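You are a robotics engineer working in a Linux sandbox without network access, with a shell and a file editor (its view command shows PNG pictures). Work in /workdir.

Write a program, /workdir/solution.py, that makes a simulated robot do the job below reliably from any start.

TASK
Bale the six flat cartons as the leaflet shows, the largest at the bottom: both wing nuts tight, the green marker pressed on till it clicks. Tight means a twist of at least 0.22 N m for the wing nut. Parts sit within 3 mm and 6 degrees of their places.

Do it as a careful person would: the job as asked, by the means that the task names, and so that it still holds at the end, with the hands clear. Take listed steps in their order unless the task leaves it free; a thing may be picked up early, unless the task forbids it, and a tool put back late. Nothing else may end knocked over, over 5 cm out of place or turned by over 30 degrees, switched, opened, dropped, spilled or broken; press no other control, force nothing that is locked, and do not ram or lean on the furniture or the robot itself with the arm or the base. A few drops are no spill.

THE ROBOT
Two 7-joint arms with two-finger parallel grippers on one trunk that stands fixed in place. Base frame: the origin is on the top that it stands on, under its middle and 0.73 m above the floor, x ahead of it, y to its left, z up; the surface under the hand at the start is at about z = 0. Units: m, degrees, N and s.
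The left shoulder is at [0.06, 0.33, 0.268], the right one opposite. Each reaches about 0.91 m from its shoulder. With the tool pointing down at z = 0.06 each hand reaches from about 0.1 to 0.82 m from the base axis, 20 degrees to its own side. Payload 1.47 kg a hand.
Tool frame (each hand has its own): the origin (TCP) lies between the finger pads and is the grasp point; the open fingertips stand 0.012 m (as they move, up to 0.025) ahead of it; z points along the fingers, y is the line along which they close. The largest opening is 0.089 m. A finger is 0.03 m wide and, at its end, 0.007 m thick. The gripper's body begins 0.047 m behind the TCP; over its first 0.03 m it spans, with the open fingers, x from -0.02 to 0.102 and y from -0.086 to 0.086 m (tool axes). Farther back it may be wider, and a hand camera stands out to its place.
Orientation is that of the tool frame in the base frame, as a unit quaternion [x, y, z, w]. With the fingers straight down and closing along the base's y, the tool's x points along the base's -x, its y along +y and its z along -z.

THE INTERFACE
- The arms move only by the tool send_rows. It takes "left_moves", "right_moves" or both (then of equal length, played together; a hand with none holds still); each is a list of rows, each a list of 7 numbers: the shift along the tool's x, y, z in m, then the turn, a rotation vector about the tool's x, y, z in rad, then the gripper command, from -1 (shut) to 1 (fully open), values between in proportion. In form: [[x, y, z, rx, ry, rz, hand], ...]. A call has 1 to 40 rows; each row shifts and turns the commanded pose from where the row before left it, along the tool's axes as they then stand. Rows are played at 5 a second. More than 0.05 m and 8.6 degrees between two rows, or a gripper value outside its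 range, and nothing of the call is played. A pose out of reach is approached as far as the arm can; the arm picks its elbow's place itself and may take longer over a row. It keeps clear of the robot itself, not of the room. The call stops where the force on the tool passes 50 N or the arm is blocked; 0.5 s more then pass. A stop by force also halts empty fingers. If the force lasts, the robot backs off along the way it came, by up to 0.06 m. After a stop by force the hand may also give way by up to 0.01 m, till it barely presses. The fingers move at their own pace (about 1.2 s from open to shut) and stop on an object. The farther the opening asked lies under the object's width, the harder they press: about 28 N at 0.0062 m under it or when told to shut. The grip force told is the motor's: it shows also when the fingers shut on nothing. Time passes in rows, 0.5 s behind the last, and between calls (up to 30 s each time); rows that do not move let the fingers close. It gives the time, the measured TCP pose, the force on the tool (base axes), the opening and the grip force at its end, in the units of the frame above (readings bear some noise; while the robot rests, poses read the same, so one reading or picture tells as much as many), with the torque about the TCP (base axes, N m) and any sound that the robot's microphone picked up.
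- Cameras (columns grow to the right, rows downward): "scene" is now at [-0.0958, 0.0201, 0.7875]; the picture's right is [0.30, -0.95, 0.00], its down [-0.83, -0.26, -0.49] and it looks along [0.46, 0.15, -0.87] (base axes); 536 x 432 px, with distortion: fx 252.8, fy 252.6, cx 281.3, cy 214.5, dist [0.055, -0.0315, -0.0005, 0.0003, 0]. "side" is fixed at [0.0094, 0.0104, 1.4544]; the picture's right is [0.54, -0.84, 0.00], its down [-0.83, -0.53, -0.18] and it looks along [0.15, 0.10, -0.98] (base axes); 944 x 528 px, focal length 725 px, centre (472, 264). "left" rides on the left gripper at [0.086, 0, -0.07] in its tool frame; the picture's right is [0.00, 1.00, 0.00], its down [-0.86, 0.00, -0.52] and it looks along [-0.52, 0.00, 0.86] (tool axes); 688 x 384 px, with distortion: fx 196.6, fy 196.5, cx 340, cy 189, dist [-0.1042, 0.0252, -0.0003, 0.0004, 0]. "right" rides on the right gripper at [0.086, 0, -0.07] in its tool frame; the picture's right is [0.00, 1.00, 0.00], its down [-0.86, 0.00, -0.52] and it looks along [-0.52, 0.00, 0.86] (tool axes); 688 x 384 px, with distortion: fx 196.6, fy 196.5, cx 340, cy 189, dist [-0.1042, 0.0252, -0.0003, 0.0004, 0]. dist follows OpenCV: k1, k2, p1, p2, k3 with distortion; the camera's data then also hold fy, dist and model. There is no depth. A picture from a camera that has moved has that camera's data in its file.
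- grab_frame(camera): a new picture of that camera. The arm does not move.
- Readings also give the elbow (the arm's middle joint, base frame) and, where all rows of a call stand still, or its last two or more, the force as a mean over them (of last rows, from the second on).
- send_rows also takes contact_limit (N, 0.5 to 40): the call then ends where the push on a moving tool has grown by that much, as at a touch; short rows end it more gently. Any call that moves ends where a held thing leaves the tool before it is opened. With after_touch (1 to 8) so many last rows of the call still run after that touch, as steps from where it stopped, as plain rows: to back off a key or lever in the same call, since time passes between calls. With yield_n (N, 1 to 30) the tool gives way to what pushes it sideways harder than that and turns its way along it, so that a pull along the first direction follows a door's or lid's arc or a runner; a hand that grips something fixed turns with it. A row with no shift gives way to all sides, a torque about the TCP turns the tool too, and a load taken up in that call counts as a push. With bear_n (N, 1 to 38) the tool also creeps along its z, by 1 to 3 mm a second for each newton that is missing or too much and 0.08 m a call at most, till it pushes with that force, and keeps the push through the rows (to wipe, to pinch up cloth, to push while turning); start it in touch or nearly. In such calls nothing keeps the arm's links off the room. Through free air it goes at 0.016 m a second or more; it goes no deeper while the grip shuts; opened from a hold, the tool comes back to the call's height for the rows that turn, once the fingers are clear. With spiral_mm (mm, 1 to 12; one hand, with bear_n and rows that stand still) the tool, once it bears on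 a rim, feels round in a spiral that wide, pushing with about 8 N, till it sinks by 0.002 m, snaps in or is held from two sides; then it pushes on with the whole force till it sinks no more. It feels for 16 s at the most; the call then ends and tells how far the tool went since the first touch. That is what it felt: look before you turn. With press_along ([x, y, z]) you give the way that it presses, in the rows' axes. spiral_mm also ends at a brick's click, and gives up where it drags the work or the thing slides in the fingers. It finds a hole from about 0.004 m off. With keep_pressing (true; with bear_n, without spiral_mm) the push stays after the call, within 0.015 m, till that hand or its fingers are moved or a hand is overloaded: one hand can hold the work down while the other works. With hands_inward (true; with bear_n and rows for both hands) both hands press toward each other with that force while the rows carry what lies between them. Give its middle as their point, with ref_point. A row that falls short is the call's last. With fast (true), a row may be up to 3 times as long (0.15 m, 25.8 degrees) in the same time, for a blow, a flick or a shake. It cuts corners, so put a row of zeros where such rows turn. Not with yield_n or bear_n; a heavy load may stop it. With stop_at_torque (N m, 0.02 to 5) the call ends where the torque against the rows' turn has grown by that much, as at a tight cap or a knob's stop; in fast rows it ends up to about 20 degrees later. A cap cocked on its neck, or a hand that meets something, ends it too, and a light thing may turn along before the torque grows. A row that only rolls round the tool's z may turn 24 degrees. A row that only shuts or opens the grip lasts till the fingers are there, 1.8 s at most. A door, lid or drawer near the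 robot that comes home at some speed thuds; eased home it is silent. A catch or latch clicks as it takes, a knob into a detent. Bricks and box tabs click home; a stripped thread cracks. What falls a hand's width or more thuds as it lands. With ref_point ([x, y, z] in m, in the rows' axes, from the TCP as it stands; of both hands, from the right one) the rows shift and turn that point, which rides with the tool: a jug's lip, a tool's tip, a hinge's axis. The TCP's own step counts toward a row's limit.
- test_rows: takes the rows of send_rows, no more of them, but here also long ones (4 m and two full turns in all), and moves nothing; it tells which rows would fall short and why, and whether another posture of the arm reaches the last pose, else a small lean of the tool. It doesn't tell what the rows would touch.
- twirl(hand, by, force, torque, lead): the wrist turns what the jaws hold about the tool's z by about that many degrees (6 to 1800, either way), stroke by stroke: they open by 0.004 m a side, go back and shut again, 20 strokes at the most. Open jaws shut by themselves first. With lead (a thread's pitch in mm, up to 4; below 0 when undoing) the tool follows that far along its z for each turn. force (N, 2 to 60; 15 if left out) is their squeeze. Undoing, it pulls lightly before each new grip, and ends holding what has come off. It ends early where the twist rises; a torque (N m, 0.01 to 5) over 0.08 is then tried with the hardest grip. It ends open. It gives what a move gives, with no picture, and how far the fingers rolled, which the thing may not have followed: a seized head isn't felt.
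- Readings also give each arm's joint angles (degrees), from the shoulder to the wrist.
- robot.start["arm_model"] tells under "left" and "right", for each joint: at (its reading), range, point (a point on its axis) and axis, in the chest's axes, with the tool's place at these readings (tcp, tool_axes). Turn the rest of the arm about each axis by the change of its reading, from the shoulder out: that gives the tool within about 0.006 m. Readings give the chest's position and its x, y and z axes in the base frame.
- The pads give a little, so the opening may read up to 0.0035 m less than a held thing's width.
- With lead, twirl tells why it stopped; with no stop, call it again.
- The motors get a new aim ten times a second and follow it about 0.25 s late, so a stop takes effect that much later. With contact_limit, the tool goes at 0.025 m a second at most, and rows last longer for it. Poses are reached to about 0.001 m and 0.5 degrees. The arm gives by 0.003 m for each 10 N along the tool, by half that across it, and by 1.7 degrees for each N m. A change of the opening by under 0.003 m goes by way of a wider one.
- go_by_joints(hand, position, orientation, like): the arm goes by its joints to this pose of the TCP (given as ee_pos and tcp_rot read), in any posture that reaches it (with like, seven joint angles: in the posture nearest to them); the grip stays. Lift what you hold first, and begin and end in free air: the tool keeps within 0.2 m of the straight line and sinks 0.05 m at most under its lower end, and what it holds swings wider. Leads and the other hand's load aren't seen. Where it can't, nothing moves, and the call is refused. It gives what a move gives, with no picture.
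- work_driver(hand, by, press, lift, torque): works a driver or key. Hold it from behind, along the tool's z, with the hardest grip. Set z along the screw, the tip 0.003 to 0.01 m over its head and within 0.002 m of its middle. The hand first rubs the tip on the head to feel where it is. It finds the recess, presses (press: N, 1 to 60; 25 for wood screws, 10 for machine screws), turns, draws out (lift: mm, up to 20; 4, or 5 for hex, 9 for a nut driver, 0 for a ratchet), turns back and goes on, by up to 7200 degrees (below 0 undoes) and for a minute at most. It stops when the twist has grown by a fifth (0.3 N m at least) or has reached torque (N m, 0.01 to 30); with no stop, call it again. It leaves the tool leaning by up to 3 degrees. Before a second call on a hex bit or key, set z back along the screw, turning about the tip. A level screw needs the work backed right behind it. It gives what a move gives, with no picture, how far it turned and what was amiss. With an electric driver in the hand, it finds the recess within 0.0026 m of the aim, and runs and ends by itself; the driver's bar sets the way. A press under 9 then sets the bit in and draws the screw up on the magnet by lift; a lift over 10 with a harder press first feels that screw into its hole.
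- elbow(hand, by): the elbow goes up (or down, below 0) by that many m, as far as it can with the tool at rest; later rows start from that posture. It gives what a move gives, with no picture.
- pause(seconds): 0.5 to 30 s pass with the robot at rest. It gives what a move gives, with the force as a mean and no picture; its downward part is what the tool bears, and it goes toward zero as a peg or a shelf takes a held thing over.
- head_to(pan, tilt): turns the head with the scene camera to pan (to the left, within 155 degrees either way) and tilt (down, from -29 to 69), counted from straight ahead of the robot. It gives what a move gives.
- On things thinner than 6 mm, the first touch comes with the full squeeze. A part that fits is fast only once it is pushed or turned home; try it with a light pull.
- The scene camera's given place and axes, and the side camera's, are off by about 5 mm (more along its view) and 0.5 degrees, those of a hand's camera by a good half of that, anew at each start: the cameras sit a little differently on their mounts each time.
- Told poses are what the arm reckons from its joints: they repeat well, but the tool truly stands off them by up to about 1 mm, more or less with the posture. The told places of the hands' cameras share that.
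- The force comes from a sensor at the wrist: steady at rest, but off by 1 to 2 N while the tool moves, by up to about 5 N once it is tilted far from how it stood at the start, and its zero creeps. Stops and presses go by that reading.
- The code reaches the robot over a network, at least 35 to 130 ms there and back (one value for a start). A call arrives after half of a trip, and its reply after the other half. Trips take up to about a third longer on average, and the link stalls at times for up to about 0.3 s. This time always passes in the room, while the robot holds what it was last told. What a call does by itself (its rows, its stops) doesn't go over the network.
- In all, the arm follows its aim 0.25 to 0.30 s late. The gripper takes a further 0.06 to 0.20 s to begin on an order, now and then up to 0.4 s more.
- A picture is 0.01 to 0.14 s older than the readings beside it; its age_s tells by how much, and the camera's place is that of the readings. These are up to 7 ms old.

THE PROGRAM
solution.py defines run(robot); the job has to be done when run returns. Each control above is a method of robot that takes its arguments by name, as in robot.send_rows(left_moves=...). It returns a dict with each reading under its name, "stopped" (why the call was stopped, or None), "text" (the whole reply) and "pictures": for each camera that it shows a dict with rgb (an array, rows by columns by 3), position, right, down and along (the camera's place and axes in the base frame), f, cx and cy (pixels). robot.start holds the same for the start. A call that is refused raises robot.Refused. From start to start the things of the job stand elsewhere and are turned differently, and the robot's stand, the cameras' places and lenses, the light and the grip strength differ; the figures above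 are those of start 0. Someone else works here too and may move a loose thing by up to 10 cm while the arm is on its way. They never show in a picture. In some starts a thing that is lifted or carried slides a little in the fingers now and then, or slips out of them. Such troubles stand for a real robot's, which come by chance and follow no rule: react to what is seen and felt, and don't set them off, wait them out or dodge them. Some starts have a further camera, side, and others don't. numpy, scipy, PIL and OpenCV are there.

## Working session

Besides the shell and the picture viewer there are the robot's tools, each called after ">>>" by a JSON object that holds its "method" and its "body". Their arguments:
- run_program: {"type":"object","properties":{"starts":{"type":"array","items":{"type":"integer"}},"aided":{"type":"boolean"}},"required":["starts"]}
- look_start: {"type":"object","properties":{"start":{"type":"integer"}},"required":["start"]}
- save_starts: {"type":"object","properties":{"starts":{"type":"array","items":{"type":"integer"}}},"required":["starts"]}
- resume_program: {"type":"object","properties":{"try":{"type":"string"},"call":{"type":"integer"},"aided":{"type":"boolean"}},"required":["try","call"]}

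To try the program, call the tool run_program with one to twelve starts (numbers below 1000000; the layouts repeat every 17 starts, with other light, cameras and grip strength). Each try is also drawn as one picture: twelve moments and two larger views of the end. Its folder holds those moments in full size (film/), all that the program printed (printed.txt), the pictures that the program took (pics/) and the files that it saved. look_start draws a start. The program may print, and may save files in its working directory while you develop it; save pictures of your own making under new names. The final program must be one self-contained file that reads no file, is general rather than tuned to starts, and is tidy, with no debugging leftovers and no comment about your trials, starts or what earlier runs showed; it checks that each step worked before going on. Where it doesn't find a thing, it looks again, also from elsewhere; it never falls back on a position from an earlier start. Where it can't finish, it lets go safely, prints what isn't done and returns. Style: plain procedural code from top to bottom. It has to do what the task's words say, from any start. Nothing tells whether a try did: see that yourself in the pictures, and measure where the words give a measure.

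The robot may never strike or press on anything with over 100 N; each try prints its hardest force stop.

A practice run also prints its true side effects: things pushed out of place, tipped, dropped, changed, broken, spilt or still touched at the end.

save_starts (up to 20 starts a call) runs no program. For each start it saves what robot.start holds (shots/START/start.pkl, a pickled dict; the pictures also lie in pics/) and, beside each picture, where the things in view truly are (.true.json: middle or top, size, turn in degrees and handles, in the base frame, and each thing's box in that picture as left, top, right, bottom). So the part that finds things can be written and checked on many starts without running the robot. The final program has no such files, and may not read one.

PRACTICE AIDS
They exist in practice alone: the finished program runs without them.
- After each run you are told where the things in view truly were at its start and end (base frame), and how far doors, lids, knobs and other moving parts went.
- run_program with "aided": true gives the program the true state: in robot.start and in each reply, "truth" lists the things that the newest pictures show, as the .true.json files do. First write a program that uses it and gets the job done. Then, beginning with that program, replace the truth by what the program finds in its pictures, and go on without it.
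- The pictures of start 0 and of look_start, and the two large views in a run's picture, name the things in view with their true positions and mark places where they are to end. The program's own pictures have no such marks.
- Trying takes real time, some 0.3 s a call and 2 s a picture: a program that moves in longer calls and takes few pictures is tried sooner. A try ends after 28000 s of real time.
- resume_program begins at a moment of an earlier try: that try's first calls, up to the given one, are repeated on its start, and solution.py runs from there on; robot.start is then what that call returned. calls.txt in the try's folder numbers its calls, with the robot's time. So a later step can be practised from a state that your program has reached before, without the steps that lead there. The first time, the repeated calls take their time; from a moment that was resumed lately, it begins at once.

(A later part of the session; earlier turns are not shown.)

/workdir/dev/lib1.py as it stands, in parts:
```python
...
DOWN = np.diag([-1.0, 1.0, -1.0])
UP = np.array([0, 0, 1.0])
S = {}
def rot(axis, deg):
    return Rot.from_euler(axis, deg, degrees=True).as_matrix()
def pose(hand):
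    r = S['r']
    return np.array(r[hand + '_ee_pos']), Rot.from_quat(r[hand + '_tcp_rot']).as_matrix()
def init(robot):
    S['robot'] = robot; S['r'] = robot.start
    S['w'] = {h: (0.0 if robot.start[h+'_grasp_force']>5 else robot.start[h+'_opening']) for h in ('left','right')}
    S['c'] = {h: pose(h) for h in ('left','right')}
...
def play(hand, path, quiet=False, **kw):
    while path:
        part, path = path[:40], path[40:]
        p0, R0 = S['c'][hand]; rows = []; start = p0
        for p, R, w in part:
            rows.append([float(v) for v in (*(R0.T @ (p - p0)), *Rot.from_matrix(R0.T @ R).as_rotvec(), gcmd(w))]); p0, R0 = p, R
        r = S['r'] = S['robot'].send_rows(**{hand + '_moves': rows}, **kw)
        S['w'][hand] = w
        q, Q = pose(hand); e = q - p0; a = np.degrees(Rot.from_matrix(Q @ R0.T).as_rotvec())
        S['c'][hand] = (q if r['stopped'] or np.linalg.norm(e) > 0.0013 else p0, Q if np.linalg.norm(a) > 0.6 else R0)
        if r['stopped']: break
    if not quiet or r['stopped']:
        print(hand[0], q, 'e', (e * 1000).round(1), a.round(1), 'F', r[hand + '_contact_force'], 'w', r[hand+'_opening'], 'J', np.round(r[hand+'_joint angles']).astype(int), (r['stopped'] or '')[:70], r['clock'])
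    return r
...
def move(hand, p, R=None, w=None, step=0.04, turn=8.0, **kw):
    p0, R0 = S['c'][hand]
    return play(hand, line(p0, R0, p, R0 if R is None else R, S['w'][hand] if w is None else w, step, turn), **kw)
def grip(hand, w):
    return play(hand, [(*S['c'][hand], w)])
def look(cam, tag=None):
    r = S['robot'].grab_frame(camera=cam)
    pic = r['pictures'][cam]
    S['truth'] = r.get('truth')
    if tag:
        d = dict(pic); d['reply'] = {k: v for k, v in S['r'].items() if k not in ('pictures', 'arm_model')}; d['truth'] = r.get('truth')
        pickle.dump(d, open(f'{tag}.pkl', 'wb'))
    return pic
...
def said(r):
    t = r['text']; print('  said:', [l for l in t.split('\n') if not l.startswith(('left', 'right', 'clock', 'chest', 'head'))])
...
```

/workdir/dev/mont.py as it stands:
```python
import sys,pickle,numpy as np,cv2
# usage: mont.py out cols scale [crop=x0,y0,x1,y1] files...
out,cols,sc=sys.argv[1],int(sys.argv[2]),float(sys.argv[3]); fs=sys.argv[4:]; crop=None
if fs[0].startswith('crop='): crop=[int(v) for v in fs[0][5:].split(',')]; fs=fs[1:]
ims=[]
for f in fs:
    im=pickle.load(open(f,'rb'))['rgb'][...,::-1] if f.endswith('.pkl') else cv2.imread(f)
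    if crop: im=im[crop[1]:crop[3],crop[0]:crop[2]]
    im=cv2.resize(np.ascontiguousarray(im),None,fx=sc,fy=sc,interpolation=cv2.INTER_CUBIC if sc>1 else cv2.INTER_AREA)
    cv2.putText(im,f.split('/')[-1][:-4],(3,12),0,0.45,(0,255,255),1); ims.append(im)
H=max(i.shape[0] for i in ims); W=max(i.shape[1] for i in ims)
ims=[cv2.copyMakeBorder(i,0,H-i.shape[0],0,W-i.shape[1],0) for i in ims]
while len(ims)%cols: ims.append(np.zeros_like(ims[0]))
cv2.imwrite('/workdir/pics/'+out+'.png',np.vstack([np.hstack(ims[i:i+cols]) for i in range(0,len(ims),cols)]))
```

View /workdir/pics/m.png

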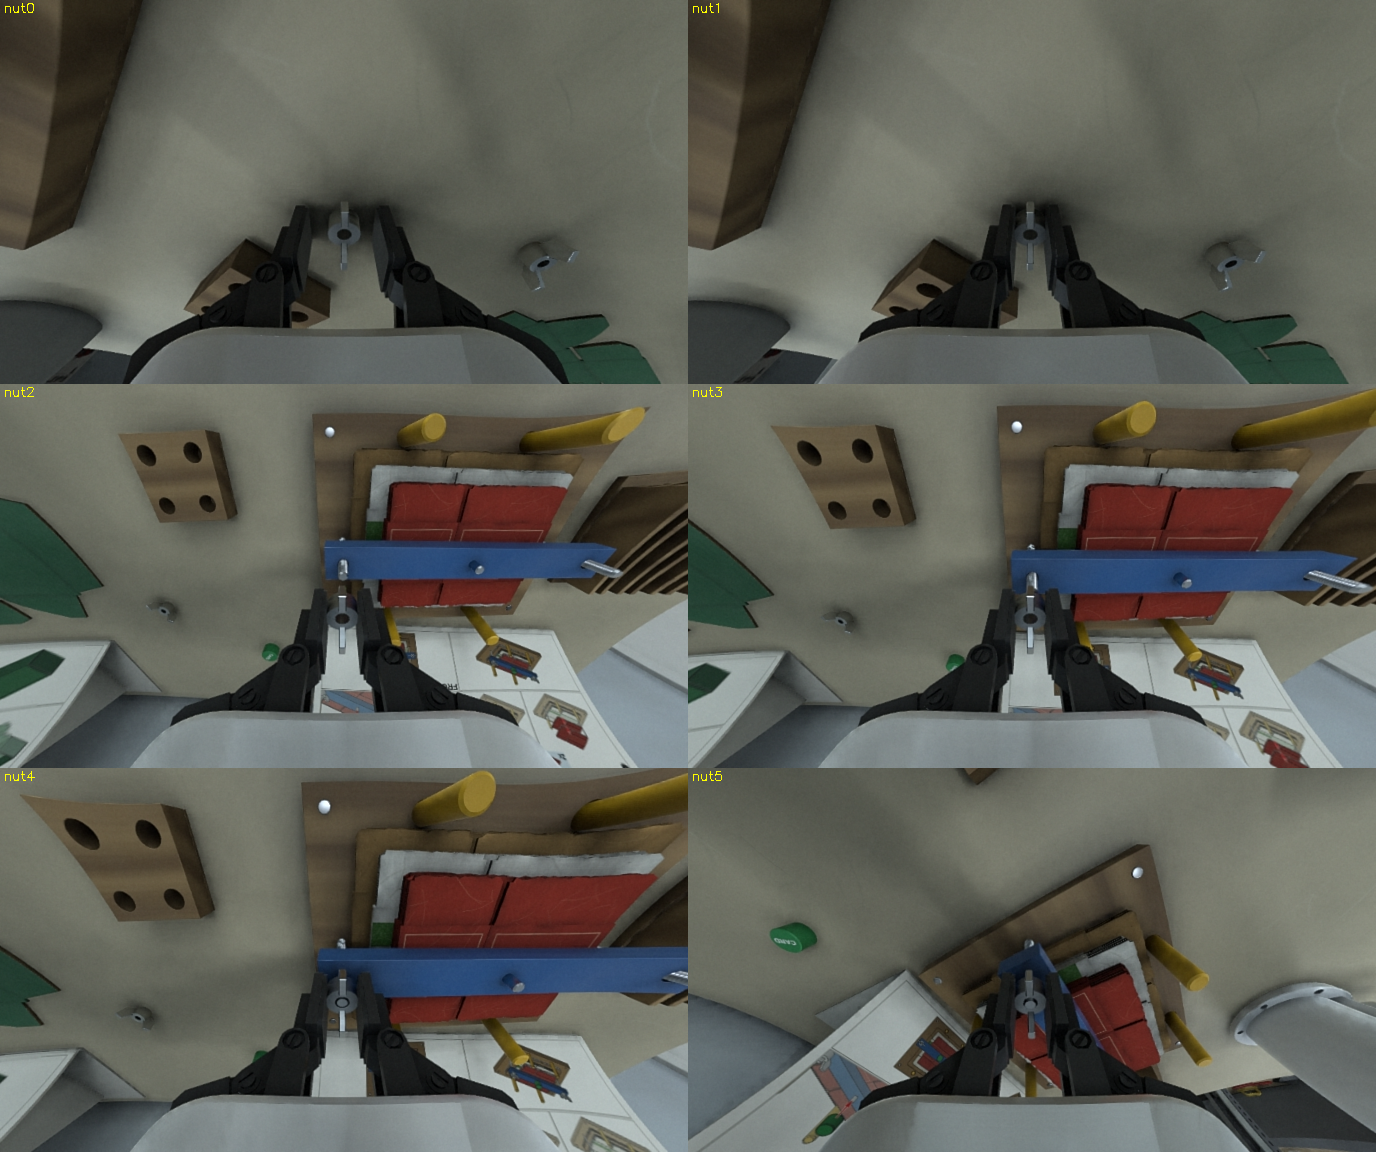

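```bash
cd /workdir; cat > dev/e13.py <<'EOF'
B = np.array([0.315, 0.150])
def tb(name, tag=''):
    t = S['r']['truth']; t = t['things'] if isinstance(t, dict) else t
    print('  ', tag, [(x['centre'], x['yaw'], x['tilt']) for x in t if name in x['name'] and x['centre'][2] > 0.02], S['r']['right_contact_force'], S['r']['right_moment'], S['r']['right_opening'], S['r']['right_ee_pos'], S['r']['right_joint angles'][6], (S['r']['stopped'] or '')[:60], S['r']['clock'])
def turn(hand, deg, dz=0, w=None, per=22, **kw):
    p, R = S['c'][hand]; n = int(np.ceil(abs(deg) / per)); w = S['w'][hand] if w is None else w
    return play(hand, [(p - UP * dz * i / n, rot('z', -deg * i / n) @ R, w) for i in range(1, n + 1)], quiet=True, **kw)
def run(robot):
    init(robot)
    print({k: v for k, v in robot.start['truth'].items() if k != 'things'} if isinstance(robot.start['truth'], dict) else '')
    grip('right', 0.062)
    turn('right', -180); tb('nut', 'back')
    move('right', np.r_[0.315, 0.0295, S['c']['right'][0][2]], quiet=True)
    for k in range(20):
        grip('right', 0); tb('nut', 'grip')
        r = turn('right', 180, dz=0.0007, stop_at_torque=0.15); tb('nut', 'turn')
        if r['stopped']:
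            said(r); break
        grip('right', 0.062)
        turn('right', -180)
    look('right', 'tight0')
    for k in range(3):
        r = S['r'] = robot.pause(seconds=0.5); tb('nut', 'pause')
        r = turn('right', 3); tb('nut', '+3'); said(r)
    print(r['text'])
EOF
cat dev/lib1.py dev/e13.py > solution.py
```

```text
(no output)
```

>>> {"method": "resume_program", "body": {"try": "014_start0", "call": 247, "aided": true}}

```text
start 0: the program ran to its end; ended at 506 s after 56 calls; force stops 0; side effects: bale nut0 is still touched; picture: runs/015_start0/film.png
truly, at the start (base frame, m): guide post middle [0.221, -0.111, 0.043], turned 90.0 degrees; guide post middle [0.269, -0.111, 0.043], turned 90.0 degrees; guide post middle [0.221, -0.159, 0.043], turned 90.0 degrees; guide post middle [0.269, -0.159, 0.043], turned 90.0 degrees; large flat carton middle [0.315, 0.522, 0.098], turned 0.0 degrees; large flat carton middle [0.315, 0.454, 0.098], turned 0.0 degrees; medium flat carton middle [0.315, 0.492, 0.086], turned 0.0 degrees; medium flat carton middle [0.315, 0.39, 0.086], turned 0.0 degrees; small flat carton middle [0.315, 0.424, 0.073], turned 0.0 degrees; small flat carton middle [0.315, 0.356, 0.073], turned 0.0 degrees; press bar middle [0.239, -0.042, 0.014], turned 5.0 degrees; wing nut middle [0.348, -0.128, 0.012], turned -134.0 degrees; wing nut middle [0.431, -0.255, 0.012], turned -138.0 degrees; bale marker middle [0.528, -0.097, 0.009], turned -40.0 degrees; leaflet middle [0.569, 0.198, 0.133], turned -95.0 degrees
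truly, at the end (base frame, m): guide post middle [0.214, 0.21, 0.043], turned 104.0 degrees; guide post middle [0.417, 0.21, 0.043], turned 90.0 degrees; guide post middle [0.214, 0.09, 0.043], turned 90.0 degrees; guide post middle [0.417, 0.09, 0.043], turned 90.0 degrees; large flat carton middle [0.314, 0.15, 0.03], turned -90.0 degrees; large flat carton middle [0.312, 0.155, 0.024], turned -90.0 degrees; medium flat carton middle [0.315, 0.148, 0.044], turned -91.0 degrees; medium flat carton middle [0.315, 0.151, 0.037], turned -89.0 degrees; small flat carton middle [0.314, 0.15, 0.058], turned -89.0 degrees; small flat carton middle [0.314, 0.149, 0.051], turned -90.0 degrees; press bar middle [0.316, 0.149, 0.078], turned 90.0 degrees; wing nut middle [0.315, 0.031, 0.088], turned 138.0 degrees; wing nut middle [0.431, -0.255, 0.012], turned -138.0 degrees; bale marker middle [0.528, -0.097, 0.009], turned -40.0 degrees; leaflet middle [0.569, 0.198, 0.133], turned -95.0 degrees; green return box lid flap middle [0.33, -0.375, 0.002], turned to -0.0 degrees (shut 90.0, open 0.0)
truly, parts that move: green return box lid flap turns from 90 (shut) to 0 (open) degrees: -0 at the start, -0 to -0 on the way, -0 at the end; green return box lid turns from 90 (shut) to 0 (open) degrees: -0 at the start, -0 to -0 on the way, -0 at the end
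  0.8  2.6] [ 0.2 -0.  -0.2] F [-2.0, 1.5, 3.9] w 0.0175 J [ 28   6  27 132  -5  43  -1]  497.7
   grip [([0.315, 0.031, 0.089], -98.0, 0)] [-2.0, 1.5, 3.9] [-0.11, 0.06, 0.06] 0.0175 [0.3144, 0.031, 0.1042] -0.9  497.7
r [0.3145 0.0323 0.1036] e [0.1 1.3 0.1] [ 0.2 -0.2 64.7] F [-0.6, 1.5, 0.6] w 0.0175 J [ 35   6  20 133  -1  42 111] stopped in row 7 (right hand): the torque grew by the amount asked; th 500.5
   turn [([0.315, 0.031, 0.089], 147.0, 0)] [-0.6, 1.5, 0.6] [-0.08, -0.06, -0.07] 0.0175 [0.3145, 0.0323, 0.1036] 110.8 stopped in row 7 (right hand): the torque grew by the amount 500.5
  said: ['stops so far: 2, the hardest at 50 N', 'stopped in row 7 (right hand): the torque grew by the amount asked; the commanded pose is now the measured one']
   pause [([0.315, 0.031, 0.089], 147.0, 0)] [-0.2, 0.9, 0.3] [-0.13, 0.0, 0.0] 0.0175 [0.3145, 0.0323, 0.1036] 110.7  501.7
   +3 [([0.315, 0.031, 0.089], 144.0, 0)] [-0.2, 0.9, 0.0] [-0.11, -0.03, 0.11] 0.0175 [0.3145, 0.0323, 0.1035] 113.8  502.5
  said: ['stops so far: 2, the hardest at 50 N']
   pause [([0.315, 0.031, 0.089], 144.0, 0)] [0.1, 0.8, -0.1] [-0.11, 0.0, 0.04] 0.0175 [0.3145, 0.0323, 0.1035] 113.9  503.6
   +3 [([0.315, 0.031, 0.089], 141.0, 0)] [0.4, 1.2, -0.5] [-0.11, 0.0, 0.09] 0.0175 [0.3146, 0.0323, 0.1035] 116.7  504.4
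  said: ['stops so far: 2, the hardest at 50 N']
   pause [([0.315, 0.031, 0.089], 141.0, 0)] [0.0, 0.9, 0.0] [-0.12, 0.0, 0.03] 0.0175 [0.3146, 0.0323, 0.1035] 116.8  505.5
   +3 [([0.315, 0.031, 0.088], 138.0, 0)] [0.4, 1.1, -0.5] [-0.1, 0.04, 0.08] 0.0175 [0.3146, 0.0323, 0.1035] 119.7  506.3
  said: ['stops so far: 2, the hardest at 50 N']
clock: 506.3
left_ee_pos: [0.2998, 0.4798, 0.3297]
left_tcp_rot: [1.0, 0.0, 0.002, -0.002]
left_contact_force: [0.0, 0.5, 0.2]
left_moment: [-0.09, 0.0, -0.01]
left_opening: 0.0
left_grasp_force: 22.5
left_joint angles: [-43.3, -39.3, 7.8, 133.8, 4.9, 84.9, -37.7]
left_elbow: [-0.0409, 0.2251, 0.5281]
right_ee_pos: [0.3146, 0.0323, 0.1035]
right_tcp_rot: [0.846, -0.533, -0.01, -0.002]
right_contact_force: [0.4, 1.1, -0.5]
right_moment: [-0.1, 0.04, 0.08]
right_opening: 0.0175
right_grasp_force: 28.1
right_joint angles: [35.6, 5.8, 19.0, 132.9, -1.1, 41.4, 119.7]
right_elbow: [0.1139, -0.2701, 0.554]
right joints allow a turn about the tool's z of: [50.0, -330.0]
chest position: [-0.0, -0.0001, 0.268]
chest axes: [[1.0, 0.0, 0.0], [0.0, 1.0, 0.0], [0.0, 0.0, 1.0]]
head pan, tilt: [17.4, 60.9]
stops so far: 2, the hardest at 50 N
```

```bash
cd /workdir; cut -c1-220 runs/015_start0/printed.txt | head -70
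```

```text
r [0.3155 0.0299 0.1118] e [ 0.4 -2.   0.1] [ 0.  -0.   0.4] F [-0.1, 0.7, 0.0] w 0.0619 J [ 58   4  -3 133   1  43 174]  396.0
   back [([0.315, 0.031, 0.096], 62.0, 0)] [0.0, 0.5, 0.0] [-0.07, -0.01, 0.0] 0.0619 [0.3154, 0.0303, 0.1115] -4.3  398.4
r [0.3144 0.0306 0.1115] e [-0.6  1.1 -0.3] [-0.3  0.2  0.3] F [-2.4, 2.0, 0.0] w 0.0187 J [ 47   5   8 132  -1  44  -4]  401.5
   grip [([0.315, 0.031, 0.096], 62.0, 0)] [-2.4, 2.0, 0.0] [-0.1, 0.03, 0.02] 0.0187 [0.3144, 0.0306, 0.1115] -4.1  401.5
   turn [([0.315, 0.031, 0.095], -99.0, 0)] [-1.6, 1.1, -0.2] [-0.11, -0.03, 0.04] 0.0175 [0.3143, 0.0303, 0.1109] 174.3  403.9
r [0.3147 0.0299 0.111 ] e [-0.3  0.4 -0.1] [-0.1  0.1  0.4] F [-0.1, 0.8, -0.1] w 0.0617 J [ 52   4   2 133   0  43 174]  405.5
r [0.314  0.0305 0.1105] e [-1.   1.  -0.6] [-0.2  0.   0.3] F [-2.3, 2.1, 0.2] w 0.0175 J [ 42   5  13 132  -2  43  -3]  409.5
   grip [([0.315, 0.031, 0.095], -99.0, 0)] [-2.3, 2.1, 0.2] [-0.1, 0.04, 0.03] 0.0175 [0.314, 0.0305, 0.1105] -3.3  409.5
   turn [([0.315, 0.031, 0.095], 82.0, 0)] [0.8, 8.1, -0.3] [0.08, -0.16, 0.04] 0.0175 [0.3156, 0.0329, 0.1103] 174.6  411.9
r [0.3158 0.0326 0.1101] e [ 0.2 -0.3 -0.2] [-0.1 -0.1 -0. ] F [-0.2, 0.8, -0.3] w 0.0624 J [ 48   5   6 133   0  42 175]  414.0
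r [0.3139 0.0303 0.1104] e [-0.8  0.9  0.9] [0.1 0.1 0.4] F [-2.5, 2.0, 0.1] w 0.0175 J [ 38   5  17 132  -3  44  -3]  418.3
   grip [([0.315, 0.031, 0.095], 82.0, 0)] [-2.5, 2.0, 0.1] [-0.09, 0.02, 0.03] 0.0175 [0.3139, 0.0303, 0.1104] -3.0  418.3
   turn [([0.315, 0.031, 0.094], -98.0, 0)] [0.2, 6.6, 0.0] [-0.08, -0.15, 0.03] 0.0175 [0.3159, 0.033, 0.1097] 174.5  420.7
r [0.316  0.0329 0.1096] e [ 0.1 -0.1 -0.1] [ 0.3 -0.3  0.2] F [0.0, 0.8, -0.2] w 0.0617 J [ 45   4  10 133   0  41 175]  422.8
r [0.3142 0.0305 0.1094] e [-1.2  0.5 -0.2] [-0.2  0.   0.4] F [-2.4, 1.9, 0.2] w 0.0175 J [ 35   6  20 132  -4  44  -2]  427.0
   grip [([0.315, 0.031, 0.094], -98.0, 0)] [-2.4, 1.9, 0.2] [-0.09, 0.04, 0.02] 0.0175 [0.3142, 0.0305, 0.1094] -2.5  427.0
   turn [([0.315, 0.031, 0.093], 81.0, 0)] [-0.2, 6.3, -0.1] [0.05, -0.2, 0.03] 0.0175 [0.3156, 0.0328, 0.1087] 175.1  429.4
r [0.3157 0.0327 0.1087] e [ 0.1 -0.1  0. ] [ 0.2 -0.4 -0. ] F [-0.2, 0.8, 0.0] w 0.0624 J [ 43   4  11 134  -1  41 175]  431.5
r [0.3141 0.0305 0.1081] e [-1.2  0.5  0. ] [-0.2  0.   0.1] F [-2.3, 2.0, 0.1] w 0.0175 J [ 33   6  22 132  -4  44  -2]  435.7
   grip [([0.315, 0.031, 0.093], 81.0, 0)] [-2.3, 2.0, 0.1] [-0.07, 0.03, 0.03] 0.0175 [0.3141, 0.0305, 0.1081] -2.0  435.7
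   turn [([0.315, 0.031, 0.093], -98.0, 0)] [2.2, 7.6, 0.0] [-0.11, -0.24, 0.03] 0.0175 [0.3157, 0.0327, 0.1073] 175.0  438.2
r [0.3158 0.0325 0.1072] e [ 0.1 -0.2 -0.1] [ 0.3 -0.3 -0. ] F [0.0, 0.8, 0.1] w 0.0619 J [ 42   5  13 134  -1  40 175]  440.0
r [0.3139 0.0301 0.1071] e [-0.7  0.5  0.4] [0.  0.  0.3] F [-2.1, 1.9, 0.2] w 0.0175 J [ 32   6  24 132  -4  44  -2]  444.1
   grip [([0.315, 0.031, 0.093], -99.0, 0)] [-2.1, 1.9, 0.2] [-0.1, 0.02, 0.03] 0.0175 [0.3139, 0.0301, 0.1071] -2.1  444.1
   turn [([0.315, 0.031, 0.092], 82.0, 0)] [0.6, 8.1, -0.2] [-0.07, -0.2, 0.01] 0.0175 [0.3156, 0.0327, 0.1065] 175.0  446.5
r [0.3159 0.0325 0.1065] e [ 0.3 -0.2  0. ] [ 0.3 -0.3  0.4] F [-0.2, 0.8, 0.0] w 0.0624 J [ 41   5  14 134  -1  40 175]  448.5
r [0.3138 0.0305 0.1064] e [-0.7  0.1  0. ] [0.  0.  0.2] F [-1.9, 2.8, 0.0] w 0.0175 J [ 30   6  25 132  -4  43  -2]  452.5
   grip [([0.315, 0.031, 0.092], 82.0, 0)] [-1.9, 2.8, 0.0] [-0.12, 0.03, 0.01] 0.0175 [0.3138, 0.0305, 0.1064] -1.7  452.5
   turn [([0.315, 0.031, 0.091], -98.0, 0)] [3.1, 7.8, 0.1] [0.04, -0.12, 0.03] 0.0175 [0.3155, 0.0327, 0.1057] 175.3  455.0
r [0.3156 0.0325 0.1055] e [ 0.1 -0.2 -0.2] [ 0.3 -0.2  0.1] F [-0.2, 0.8, 0.0] w 0.0619 J [ 40   5  15 134  -1  40 175]  457.0
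r [0.314  0.0305 0.1056] e [-1.2  0.6  0.1] [ 0.2 -0.   0.2] F [-2.3, 2.2, 0.1] w 0.0175 J [ 30   6  26 132  -5  43  -2]  461.0
   grip [([0.315, 0.031, 0.091], -98.0, 0)] [-2.3, 2.2, 0.1] [-0.1, 0.05, 0.0] 0.0175 [0.314, 0.0305, 0.1056] -1.5  461.0
   turn [([0.315, 0.031, 0.091], 82.0, 0)] [1.2, 6.2, -0.3] [-0.01, -0.21, 0.02] 0.0175 [0.3155, 0.0325, 0.1049] 175.3  463.4
r [0.3156 0.0323 0.1048] e [ 0.1 -0.2 -0.1] [ 0.3 -0.3  0.2] F [-0.1, 0.7, 0.0] w 0.0617 J [ 39   5  15 134  -1  40 175]  465.5
r [0.3142 0.0307 0.1045] e [-0.4  0.5  0. ] [-0.2 -0.1  0.2] F [-2.1, 2.0, 0.2] w 0.0175 J [ 29   6  26 132  -5  43  -1]  469.7
   grip [([0.315, 0.031, 0.091], 82.0, 0)] [-2.1, 2.0, 0.2] [-0.1, 0.03, -0.02] 0.0175 [0.3142, 0.0307, 0.1045] -1.0  469.7
   turn [([0.315, 0.031, 0.09], -98.0, 0)] [0.6, 7.4, 0.0] [-0.08, -0.22, 0.03] 0.0175 [0.3155, 0.0325, 0.1038] 175.5  472.1
r [0.3158 0.0324 0.1041] e [ 0.3 -0.1  0.3] [ 0.3 -0.2  0.1] F [-0.2, 1.0, 0.0] w 0.0619 J [ 39   5  16 134  -1  40 176]  474.1
r [0.3144 0.0312 0.1042] e [-0.3  1.5  1. ] [0.  0.  0.3] F [-2.0, 2.1, 2.4] w 0.0175 J [ 28   7  27 132  -5  43  -1]  478.5
   grip [([0.315, 0.031, 0.09], -98.0, 0)] [-2.0, 2.1, 2.4] [-0.06, 0.06, -0.01] 0.0175 [0.3144, 0.0312, 0.1042] -1.4  478.5
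   turn [([0.315, 0.031, 0.09], 82.0, 0)] [0.2, 6.3, 0.2] [-0.12, -0.19, 0.05] 0.0175 [0.3151, 0.0321, 0.1038] 175.2  481.7
r [0.3153 0.0319 0.1041] e [0.9 0.7 0.6] [ 0.1 -0.2  0.4] F [0.0, 0.9, -0.1] w 0.0619 J [ 39   5  16 134  -1  40 175]  483.5
r [0.3145 0.0309 0.1042] e [-0.6  0.8  1.5] [0.3 0.  0.4] F [-1.8, 1.1, 3.2] w 0.0175 J [ 28   6  27 132  -5  43  -2]  487.8
   grip [([0.315, 0.031, 0.09], 82.0, 0)] [-1.8, 1.1, 3.2] [-0.09, 0.02, 0.03] 0.0175 [0.3145, 0.0309, 0.1042] -1.5  487.8
   turn [([0.315, 0.031, 0.089], -98.0, 0)] [-0.4, 4.8, 1.9] [-0.14, -0.21, 0.05] 0.0175 [0.3153, 0.0321, 0.1038] 175.4  491.4
r [0.3154 0.0319 0.1037] e [ 0.1 -0.2 -0.1] [ 0.1 -0.2  0.2] F [0.0, 0.7, -0.1] w 0.0619 J [ 39   5  16 134  -1  40 175]  493.4
r [0.3144 0.031  0.1042] e [-0.6  0.8  2.6] [ 0.2 -0.  -0.2] F [-2.0, 1.5, 3.9] w 0.0175 J [ 28   6  27 132  -5  43  -1]  497.7
   grip [([0.315, 0.031, 0.089], -98.0, 0)] [-2.0, 1.5, 3.9] [-0.11, 0.06, 0.06] 0.0175 [0.3144, 0.031, 0.1042] -0.9  497.7
r [0.3145 0.0323 0.1036] e [0.1 1.3 0.1] [ 0.2 -0.2 64.7] F [-0.6, 1.5, 0.6] w 0.0175 J [ 35   6  20 133  -1  42 111] stopped in row 7 (right hand): the torque grew by the amount asked; th 500.5
   turn [([0.315, 0.031, 0.089], 147.0, 0)] [-0.6, 1.5, 0.6] [-0.08, -0.06, -0.07] 0.0175 [0.3145, 0.0323, 0.1036] 110.8 stopped in row 7 (right hand): the torque grew by the amount 500.5
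  said: ['stops so far: 2, the hardest at 50 N', 'stopped in row 7 (right hand): the torque grew by the amount asked; the commanded pose is now the measured one']
   pause [([0.315, 0.031, 0.089], 147.0, 0)] [-0.2, 0.9, 0.3] [-0.13, 0.0, 0.0] 0.0175 [0.3145, 0.0323, 0.1036] 110.7  501.7
   +3 [([0.315, 0.031, 0.089], 144.0, 0)] [-0.2, 0.9, 0.0] [-0.11, -0.03, 0.11] 0.0175 [0.3145, 0.0323, 0.1035] 113.8  502.5
  said: ['stops so far: 2, the hardest at 50 N']
   pause [([0.315, 0.031, 0.089], 144.0, 0)] [0.1, 0.8, -0.1] [-0.11, 0.0, 0.04] 0.0175 [0.3145, 0.0323, 0.1035] 113.9  503.6
   +3 [([0.315, 0.031, 0.089], 141.0, 0)] [0.4, 1.2, -0.5] [-0.11, 0.0, 0.09] 0.0175 [0.3146, 0.0323, 0.1035] 116.7  504.4
  said: ['stops so far: 2, the hardest at 50 N']
   pause [([0.315, 0.031, 0.089], 141.0, 0)] [0.0, 0.9, 0.0] [-0.12, 0.0, 0.03] 0.0175 [0.3146, 0.0323, 0.1035] 116.8  505.5
   +3 [([0.315, 0.031, 0.088], 138.0, 0)] [0.4, 1.1, -0.5] [-0.1, 0.04, 0.08] 0.0175 [0.3146, 0.0323, 0.1035] 119.7  506.3
  said: ['stops so far: 2, the hardest at 50 N']
clock: 506.3
left_ee_pos: [0.2998, 0.4798, 0.3297]
left_tcp_rot: [1.0, 0.0, 0.002, -0.002]
left_contact_force: [0.0, 0.5, 0.2]
left_moment: [-0.09, 0.0, -0.01]
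left_opening: 0.0
left_grasp_force: 22.5
left_joint angles: [-43.3, -39.3, 7.8, 133.8, 4.9, 84.9, -37.7]
left_elbow: [-0.0409, 0.2251, 0.5281]
```

```bash
cd /workdir; grep -n -E " 47[0-9]\.| 46[0-9]\." runs/015_start0/calls.txt
cat > dev/e14.py <<'EOF'
B = np.array([0.315, 0.150])
def tb(name, tag=''):
    t = S['r']['truth']; t = t['things'] if isinstance(t, dict) else t
    print('  ', tag, [(x['centre'], x['yaw'], x['tilt']) for x in t if any(n in x['name'] for n in name.split(',')) and x['centre'][2] > 0.02], S['r']['right_contact_force'], S['r']['right_moment'], S['r']['right_opening'], S['r']['right_ee_pos'], S['r']['right_joint angles'][6], (S['r']['stopped'] or '')[:60], S['r']['clock'])
def turn(hand, deg, dz=0, w=None, per=22, **kw):
    p, R = S['c'][hand]; n = int(np.ceil(abs(deg) / per)); w = S['w'][hand] if w is None else w
    return play(hand, [(p - UP * dz * i / n, rot('z', -deg * i / n) @ R, w) for i in range(1, n + 1)], quiet=True, **kw)
def run(robot):
    init(robot)
    turn('right', -180)
    move('right', S['c']['right'][0] + 0.08 * UP, quiet=True)
    c = np.array([0.431, -0.255, 0])
    move('right', c + 0.17 * UP, rot('z', -138) @ DOWN, w=0.04, quiet=True)
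    for k in range(3):
        move('right', c + 0.0285 * UP, w=0.04, quiet=True)
        grip('right', 0)
        move('right', c + 0.16 * UP, quiet=True); tb('nut')
        if S['r']['right_opening'] > 0.015: break
    s = np.array([0.315, 0.2705, 0])
    move('right', s + 0.16 * UP, rot('z', 0) @ DOWN, quiet=True); look('right', 'nut2'); tb('nut')
    move('right', s + 0.136 * UP, quiet=True); look('right', 'nut3'); tb('nut')
    move('right', s + 0.11 * UP, step=0.003, contact_limit=4); look('right', 'nut4'); tb('nut')
    for k in range(2):
        r = turn('right', 120, bear_n=4); said(r); tb('nut')
    for k in range(20):
        grip('right', 0.062)
        turn('right', -180)
        grip('right', 0)
        r = turn('right', 180, dz=0.00062, stop_at_torque=0.25); tb('nut,bar', 'turn')
        if r['stopped']:
            said(r); break
    look('right', 'tight0')
    r = S['r'] = robot.pause(seconds=0.5); tb('nut,bar', 'pause')
EOF
cat dev/lib1.py dev/e14.py > solution.py
```

```text
279:279 461.0 s send_rows
280:280 463.4 s send_rows
281:281 465.5 s send_rows
282:282 467.9 s send_rows
283:283 469.7 s send_rows
284:284 472.1 s send_rows
285:285 474.1 s send_rows
286:286 476.7 s send_rows
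287:287 478.5 s send_rows
```

>>> {"method": "resume_program", "body": {"try": "015_start0", "call": 285, "aided": true}}

```text
start 0: the program ran to its end; ended at 520 s after 28 calls; force stops 0; side effects: none; picture: runs/016_start0/film.png
truly, at the start (base frame, m): guide post middle [0.221, -0.111, 0.043], turned 90.0 degrees; guide post middle [0.269, -0.111, 0.043], turned 90.0 degrees; guide post middle [0.221, -0.159, 0.043], turned 90.0 degrees; guide post middle [0.269, -0.159, 0.043], turned 90.0 degrees; large flat carton middle [0.315, 0.522, 0.098], turned 0.0 degrees; large flat carton middle [0.315, 0.454, 0.098], turned 0.0 degrees; medium flat carton middle [0.315, 0.492, 0.086], turned 0.0 degrees; medium flat carton middle [0.315, 0.39, 0.086], turned 0.0 degrees; small flat carton middle [0.315, 0.424, 0.073], turned 0.0 degrees; small flat carton middle [0.315, 0.356, 0.073], turned 0.0 degrees; press bar middle [0.239, -0.042, 0.014], turned 5.0 degrees; wing nut middle [0.348, -0.128, 0.012], turned -134.0 degrees; wing nut middle [0.431, -0.255, 0.012], turned -138.0 degrees; bale marker middle [0.528, -0.097, 0.009], turned -40.0 degrees; leaflet middle [0.569, 0.198, 0.133], turned -95.0 degrees
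truly, at the end (base frame, m): guide post middle [0.214, 0.21, 0.043], turned 104.0 degrees; guide post middle [0.417, 0.21, 0.043], turned 90.0 degrees; guide post middle [0.214, 0.09, 0.043], turned 90.0 degrees; guide post middle [0.417, 0.09, 0.043], turned 90.0 degrees; large flat carton middle [0.314, 0.15, 0.03], turned -90.0 degrees; large flat carton middle [0.312, 0.155, 0.024], turned -90.0 degrees; medium flat carton middle [0.315, 0.149, 0.044], turned -91.0 degrees; medium flat carton middle [0.315, 0.151, 0.037], turned -89.0 degrees; small flat carton middle [0.314, 0.151, 0.058], turned -89.0 degrees; small flat carton middle [0.314, 0.149, 0.051], turned -90.0 degrees; press bar middle [0.315, 0.15, 0.076], turned 90.0 degrees; wing nut middle [0.315, 0.031, 0.09], turned -98.0 degrees; wing nut middle [0.3, 0.312, 0.014], turned -101.0 degrees; bale marker middle [0.528, -0.097, 0.009], turned -40.0 degrees; leaflet middle [0.569, 0.198, 0.133], turned -95.0 degrees
truly, parts that move: green return box lid flap turns from 90 (shut) to 0 (open) degrees: -0 at the start, -0 to -0 on the way, -0 at the end; green return box right lid wing turns from 90 (shut) to 0 (open) degrees: 0 at the start, 0 to 0 on the way, 0 at the end
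101] stopped in row 6 (right hand): the force on the tool changed by as muc 491.4
    [([0.315, 0.031, 0.09], -98.0, 0), ([0.313, 0.27, 0.11], 1.0, 0)] [-0.2, 0.6, 0.4] [-0.12, -0.02, 0.01] 0.0187 [0.3153, 0.2705, 0.1289] -101.2 stopped in row 6 (right hand): the force on the tool changed 491.4
  said: ['stops so far: 2, the hardest at 50 N']
    [([0.315, 0.031, 0.09], -98.0, 0), ([0.317, 0.273, 0.11], -120.0, 0)] [-0.2, 0.0, 3.2] [-0.16, 0.0, 0.01] 0.0187 [0.3156, 0.271, 0.1284] 11.1  493.2
  said: ['stops so far: 2, the hardest at 50 N']
    [([0.315, 0.031, 0.09], -98.0, 0), ([0.317, 0.269, 0.11], 121.0, 0)] [-0.1, 0.5, 4.1] [-0.15, 0.0, 0.01] 0.0187 [0.3157, 0.2711, 0.1277] 122.9  495.1
r [0.3159 0.2708 0.1274] e [ 0.2 -0.3 -0.3] [ 0.2 -0.4 -0.4] F [0.1, 0.8, -0.2] w 0.0624 J [ 75  42 -12  74   8  64 123]  497.1
r [0.3153 0.2707 0.1252] e [0.2 0.  0.4] [ 0.1 -0.1  0.3] F [0.0, 1.0, -0.1] w 0.0 J [ 52  44  22  74 -17  66 -44]  501.1
   turn [([0.315, 0.15, 0.076], 90.0, 0), ([0.315, 0.031, 0.09], -98.0, 0)] [-0.2, 0.7, 0.3] [-0.13, -0.03, 0.0] 0.0 [0.3155, 0.271, 0.1239] 123.1  503.5
r [0.3152 0.2709 0.124 ] e [ 0.1  0.2 -0.2] [-0.  -0.3 -0. ] F [-0.1, 0.7, -0.1] w 0.0619 J [ 75  42 -11  74   8  64 123]  505.3
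r [0.315  0.271  0.1251] e [-0.1  0.3  0.9] [ 0.  -0.  -0.3] F [-0.3, 0.5, 1.1] w 0.0 J [ 52  44  22  74 -17  66 -44]  509.6
   turn [([0.315, 0.15, 0.076], 90.0, 0), ([0.315, 0.031, 0.09], -98.0, 0)] [-0.7, -0.5, 3.3] [-0.15, -0.01, 0.01] 0.0 [0.3151, 0.2708, 0.1242] 122.1  512.0
r [0.3151 0.2707 0.1233] e [ 0.   0.  -0.3] [ 0.  -0.2  0.3] F [-0.1, 0.7, -0.2] w 0.0617 J [ 74  42 -11  74   9  64 122]  513.8
r [0.3142 0.2697 0.1232] e [-0.9 -1.  -0.4] [ 0.  -0.4  0.5] F [-1.8, -1.3, 0.2] w 0.0072 J [ 53  43  22  75 -18  65 -43]  518.2
r [0.3173 0.269  0.1248] e [ 3.1 -0.7  2.2] [  1.2   0.7 156.9] F [-0.3, 0.5, -0.3] w 0.0 J [ 55  44  18  72 -14  67 -23] stopped in row 3 (right hand): the held thing left the tool; the comma 519.3
   turn [([0.315, 0.15, 0.076], 90.0, 0), ([0.315, 0.031, 0.09], -98.0, 0)] [-0.3, 0.5, -0.3] [-0.06, -0.06, 0.02] 0.0 [0.3173, 0.269, 0.1248] -23.0 stopped in row 3 (right hand): the held thing left the tool; 519.3
  said: ['stops so far: 2, the hardest at 50 N', 'stopped in row 3 (right hand): the held thing left the tool; the commanded pose is now the measured one']
   pause [([0.315, 0.15, 0.076], 90.0, 0), ([0.315, 0.031, 0.09], -98.0, 0)] [-0.4, 0.6, 0.3] [-0.1, -0.02, 0.0] 0.0 [0.3169, 0.2693, 0.1248] -22.9  520.5
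```

```bash
cd /workdir; cut -c1-280 runs/016_start0/printed.txt | grep -v '^r ' | head -70
```

```text
    [([0.315, 0.031, 0.09], -98.0, 0), ([0.431, -0.254, 0.143], -138.0, 0)] [-0.1, 0.9, -0.5] [-0.13, 0.0, 0.0] 0.0187 [0.429, -0.2557, 0.1604] -31.0  484.4
    [([0.315, 0.031, 0.09], -98.0, 0), ([0.314, 0.27, 0.14], 0.0, 0)] [-0.1, 0.8, -0.4] [-0.11, -0.02, 0.01] 0.0187 [0.3158, 0.2707, 0.158] -101.6  488.6
    [([0.315, 0.031, 0.09], -98.0, 0), ([0.313, 0.27, 0.118], 0.0, 0)] [0.1, 0.7, -0.9] [-0.1, 0.01, 0.0] 0.0187 [0.3153, 0.2704, 0.1361] -101.2  489.6
    [([0.315, 0.031, 0.09], -98.0, 0), ([0.313, 0.27, 0.11], 1.0, 0)] [-0.2, 0.6, 0.4] [-0.12, -0.02, 0.01] 0.0187 [0.3153, 0.2705, 0.1289] -101.2 stopped in row 6 (right hand): the force on the tool changed 491.4
  said: ['stops so far: 2, the hardest at 50 N']
    [([0.315, 0.031, 0.09], -98.0, 0), ([0.317, 0.273, 0.11], -120.0, 0)] [-0.2, 0.0, 3.2] [-0.16, 0.0, 0.01] 0.0187 [0.3156, 0.271, 0.1284] 11.1  493.2
  said: ['stops so far: 2, the hardest at 50 N']
    [([0.315, 0.031, 0.09], -98.0, 0), ([0.317, 0.269, 0.11], 121.0, 0)] [-0.1, 0.5, 4.1] [-0.15, 0.0, 0.01] 0.0187 [0.3157, 0.2711, 0.1277] 122.9  495.1
   turn [([0.315, 0.15, 0.076], 90.0, 0), ([0.315, 0.031, 0.09], -98.0, 0)] [-0.2, 0.7, 0.3] [-0.13, -0.03, 0.0] 0.0 [0.3155, 0.271, 0.1239] 123.1  503.5
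   turn [([0.315, 0.15, 0.076], 90.0, 0), ([0.315, 0.031, 0.09], -98.0, 0)] [-0.7, -0.5, 3.3] [-0.15, -0.01, 0.01] 0.0 [0.3151, 0.2708, 0.1242] 122.1  512.0
   turn [([0.315, 0.15, 0.076], 90.0, 0), ([0.315, 0.031, 0.09], -98.0, 0)] [-0.3, 0.5, -0.3] [-0.06, -0.06, 0.02] 0.0 [0.3173, 0.269, 0.1248] -23.0 stopped in row 3 (right hand): the held thing left the tool; 519.3
  said: ['stops so far: 2, the hardest at 50 N', 'stopped in row 3 (right hand): the held thing left the tool; the commanded pose is now the measured one']
   pause [([0.315, 0.15, 0.076], 90.0, 0), ([0.315, 0.031, 0.09], -98.0, 0)] [-0.4, 0.6, 0.3] [-0.1, -0.02, 0.0] 0.0 [0.3169, 0.2693, 0.1248] -22.9  520.5
```

```bash
cd /workdir; python - <<'EOF'
s=open('dev/lib1.py').read()
old="        S['c'][hand] = (q if r['stopped'] or np.linalg.norm(e) > 0.0013 else p0, Q if np.linalg.norm(a) > 0.6 else R0)\n"
new="        g = 1.0 if r['stopped'] or np.linalg.norm(e) > 0.0015 else 0.4\n        S['c'][hand] = (p0 + g * e, Rot.from_rotvec(np.radians(a) * (1.0 if np.linalg.norm(a) > 0.7 else 0.4)).as_matrix() @ R0)\n"
assert old in s
open('dev/lib1.py','w').write(s.replace(old,new))
s=open('dev/e14.py').read()
s=s.replace("""    move('right', s + 0.11 * UP, step=0.003, contact_limit=4); look('right', 'nut4'); tb('nut')
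""","""    for d in ((0,0),(1.5,0),(-1.5,0),(0,1.5),(0,-1.5),(3,0),(-3,0)):
        t = s + np.r_[d, 0] / 1000
        move('right', t + 0.134 * UP, quiet=True)
        move('right', t + 0.11 * UP, step=0.003, contact_limit=4); tb('nut', str(d))
        if pose('right')[0][2] < 0.12: break
    else: return
    look('right', 'nut4')
""")
open('dev/e14.py','w').write(s)
EOF
cat dev/lib1.py dev/e14.py > solution.py
```

```text
(no output)
```

>>> {"method": "resume_program", "body": {"try": "015_start0", "call": 285, "aided": true}}

```text
start 0: the program ran to its end; ended at 506 s after 24 calls; force stops 0; side effects: bale nut1 is still touched; picture: runs/017_start0/film.png
truly, at the start (base frame, m): guide post middle [0.221, -0.111, 0.043], turned 90.0 degrees; guide post middle [0.269, -0.111, 0.043], turned 90.0 degrees; guide post middle [0.221, -0.159, 0.043], turned 90.0 degrees; guide post middle [0.269, -0.159, 0.043], turned 90.0 degrees; large flat carton middle [0.315, 0.522, 0.098], turned 0.0 degrees; large flat carton middle [0.315, 0.454, 0.098], turned 0.0 degrees; medium flat carton middle [0.315, 0.492, 0.086], turned 0.0 degrees; medium flat carton middle [0.315, 0.39, 0.086], turned 0.0 degrees; small flat carton middle [0.315, 0.424, 0.073], turned 0.0 degrees; small flat carton middle [0.315, 0.356, 0.073], turned 0.0 degrees; press bar middle [0.239, -0.042, 0.014], turned 5.0 degrees; wing nut middle [0.348, -0.128, 0.012], turned -134.0 degrees; wing nut middle [0.431, -0.255, 0.012], turned -138.0 degrees; bale marker middle [0.528, -0.097, 0.009], turned -40.0 degrees; leaflet middle [0.569, 0.198, 0.133], turned -95.0 degrees
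truly, at the end (base frame, m): guide post middle [0.214, 0.21, 0.043], turned 104.0 degrees; guide post middle [0.417, 0.21, 0.043], turned 90.0 degrees; guide post middle [0.214, 0.09, 0.043], turned 90.0 degrees; guide post middle [0.417, 0.09, 0.043], turned 90.0 degrees; large flat carton middle [0.314, 0.15, 0.03], turned -90.0 degrees; large flat carton middle [0.312, 0.155, 0.024], turned -90.0 degrees; medium flat carton middle [0.315, 0.149, 0.044], turned -91.0 degrees; medium flat carton middle [0.315, 0.151, 0.037], turned -89.0 degrees; small flat carton middle [0.314, 0.151, 0.058], turned -89.0 degrees; small flat carton middle [0.314, 0.149, 0.051], turned -90.0 degrees; press bar middle [0.315, 0.15, 0.076], turned 90.0 degrees; wing nut middle [0.315, 0.031, 0.09], turned -98.0 degrees; wing nut middle [0.31, 0.271, 0.11], turned 7.0 degrees; bale marker middle [0.528, -0.097, 0.009], turned -40.0 degrees; leaflet middle [0.569, 0.198, 0.133], turned -95.0 degrees
truly, parts that move: green return box lid flap turns from 90 (shut) to 0 (open) degrees: -0 at the start, -0 to -0 on the way, -0 at the end; green return box right lid wing turns from 90 (shut) to 0 (open) degrees: 0 at the start, 0 to 0 on the way, 0 at the end
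.  -0. ] F [0.0, -0.1, -0.6] w 0.0187 J [  48   46   30   73  -23   68 -101] stopped in row 5 (right hand): the force on the tool changed by as muc 494.0
   (1.5, 0) [([0.315, 0.031, 0.09], -98.0, 0), ([0.315, 0.27, 0.109], 6.0, 0)] [0.0, -0.1, -0.6] [-0.14, 0.0, 0.0] 0.0187 [0.317, 0.2704, 0.1269] -101.1 stopped in row 5 (right hand): the force on the tool changed 494.0
r [0.3133 0.2711 0.1284] e [-0.2  0.6 18.4] [ 0.   0.4 -0.1] F [0.2, 1.3, 0.4] w 0.0187 J [  48   46   30   73  -23   68 -101] stopped in row 5 (right hand): the force on the tool changed by as muc 496.5
   (-1.5, 0) [([0.315, 0.031, 0.09], -98.0, 0), ([0.311, 0.271, 0.11], 6.0, 0)] [0.2, 1.3, 0.4] [-0.15, -0.01, 0.01] 0.0187 [0.3133, 0.2711, 0.1284] -101.0 stopped in row 5 (right hand): the force on the tool changed 496.5
r [0.3153 0.272  0.1284] e [ 0.3  0.  18.4] [ 0.   0.1 -0. ] F [-0.1, 0.8, 0.1] w 0.0187 J [  48   46   30   72  -23   68 -101] stopped in row 5 (right hand): the force on the tool changed by as muc 498.8
   (0, 1.5) [([0.315, 0.031, 0.09], -98.0, 0), ([0.313, 0.271, 0.11], 6.0, 0)] [-0.1, 0.8, 0.1] [-0.08, -0.03, 0.0] 0.0187 [0.3153, 0.272, 0.1284] -101.1 stopped in row 5 (right hand): the force on the tool changed 498.8
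r [0.3152 0.2688 0.1281] e [ 0.2 -0.2 18.1] [ 0.   0.  -0.1] F [0.0, 0.7, 0.5] w 0.0187 J [  47   45   30   73  -23   68 -101] stopped in row 5 (right hand): the force on the tool changed by as muc 501.2
   (0, -1.5) [([0.315, 0.031, 0.09], -98.0, 0), ([0.313, 0.268, 0.11], 6.0, 0)] [0.0, 0.7, 0.5] [-0.17, -0.01, 0.01] 0.0187 [0.3152, 0.2688, 0.1281] -101.1 stopped in row 5 (right hand): the force on the tool changed 501.2
r [0.3183 0.27   0.1279] e [ 0.3 -0.5 17.9] [ 0.   0.  -0.1] F [-0.4, 0.6, 0.1] w 0.0187 J [  47   46   30   72  -23   68 -101] stopped in row 5 (right hand): the force on the tool changed by as muc 503.6
   (3, 0) [([0.315, 0.031, 0.09], -98.0, 0), ([0.316, 0.27, 0.11], 7.0, 0)] [-0.4, 0.6, 0.1] [-0.11, -0.02, 0.0] 0.0187 [0.3183, 0.27, 0.1279] -101.4 stopped in row 5 (right hand): the force on the tool changed 503.6
r [0.3123 0.2717 0.1283] e [ 0.3  1.2 18.3] [ 0.   0.  -0.1] F [-0.1, 0.4, 0.3] w 0.0187 J [  48   46   30   73  -23   68 -101] stopped in row 5 (right hand): the force on the tool changed by as muc 505.9
   (-3, 0) [([0.315, 0.031, 0.09], -98.0, 0), ([0.31, 0.271, 0.11], 7.0, 0)] [-0.1, 0.4, 0.3] [-0.12, 0.0, 0.01] 0.0187 [0.3123, 0.2717, 0.1283] -100.8 stopped in row 5 (right hand): the force on the tool changed 505.9
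```

```bash
cd /workdir; cut -c1-250 runs/017_start0/printed.txt | head -12; python dev/mont.py m 2 3 crop=240,130,440,300 runs/017_start0/nut*.pkl runs/014_start0/nut[2345].pkl
```

```text
r [ 0.4299 -0.2553  0.0286] e [-0.7 -0.2 -0. ] [ 0.   0.1 -0. ] F [0.0, 0.9, -0.2] w 0.0187 J [  8   7   3 148  -1  26 -30]  482.6
    [([0.315, 0.031, 0.09], -98.0, 0), ([0.432, -0.254, 0.143], -138.0, 0)] [0.1, 0.5, -0.5] [-0.07, 0.01, 0.0] 0.0187 [0.4304, -0.2549, 0.1596] -31.2  484.0
    [([0.315, 0.031, 0.09], -98.0, 0), ([0.315, 0.271, 0.14], 6.0, 0)] [0.4, 0.6, -0.4] [-0.09, 0.04, 0.0] 0.0187 [0.3168, 0.2715, 0.1587] -101.8  488.2
    [([0.315, 0.031, 0.09], -98.0, 0), ([0.312, 0.27, 0.117], 6.0, 0)] [-0.1, 0.7, -0.5] [-0.1, -0.02, 0.0] 0.0187 [0.3145, 0.27, 0.1356] -101.0  489.3
r [0.3145 0.2702 0.1283] e [-0.5 -0.3 18.3] [-0.  -0.1 -0.1] F [-0.2, 0.4, 0.6] w 0.0187 J [  48   45   30   73  -23   67 -101] stopped in row 5 (right hand): the force on the tool changed by as muc 491.7
   (0, 0) [([0.315, 0.031, 0.09], -98.0, 0), ([0.312, 0.27, 0.11], 6.0, 0)] [-0.2, 0.4, 0.6] [-0.12, -0.01, 0.01] 0.0187 [0.3145, 0.2702, 0.1283] -100.9 stopped in row 5 (right hand): the force on the tool changed 491.7
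r [0.317  0.2704 0.1269] e [ 0.5 -0.1 16.9] [-0.1 -0.  -0. ] F [0.0, -0.1, -0.6] w 0.0187 J [  48   46   30   73  -23   68 -101] stopped in row 5 (right hand): the force on the tool changed by as muc 494.0
   (1.5, 0) [([0.315, 0.031, 0.09], -98.0, 0), ([0.315, 0.27, 0.109], 6.0, 0)] [0.0, -0.1, -0.6] [-0.14, 0.0, 0.0] 0.0187 [0.317, 0.2704, 0.1269] -101.1 stopped in row 5 (right hand): the force on the tool changed 494.0
r [0.3133 0.2711 0.1284] e [-0.2  0.6 18.4] [ 0.   0.4 -0.1] F [0.2, 1.3, 0.4] w 0.0187 J [  48   46   30   73  -23   68 -101] stopped in row 5 (right hand): the force on the tool changed by as muc 496.5
   (-1.5, 0) [([0.315, 0.031, 0.09], -98.0, 0), ([0.311, 0.271, 0.11], 6.0, 0)] [0.2, 1.3, 0.4] [-0.15, -0.01, 0.01] 0.0187 [0.3133, 0.2711, 0.1284] -101.0 stopped in row 5 (right hand): the force on the tool changed 496.5
r [0.3153 0.272  0.1284] e [ 0.3  0.  18.4] [ 0.   0.1 -0. ] F [-0.1, 0.8, 0.1] w 0.0187 J [  48   46   30   72  -23   68 -101] stopped in row 5 (right hand): the force on the tool changed by as muc 498.8
   (0, 1.5) [([0.315, 0.031, 0.09], -98.0, 0), ([0.313, 0.271, 0.11], 6.0, 0)] [-0.1, 0.8, 0.1] [-0.08, -0.03, 0.0] 0.0187 [0.3153, 0.272, 0.1284] -101.1 stopped in row 5 (right hand): the force on the tool changed 498.8
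```

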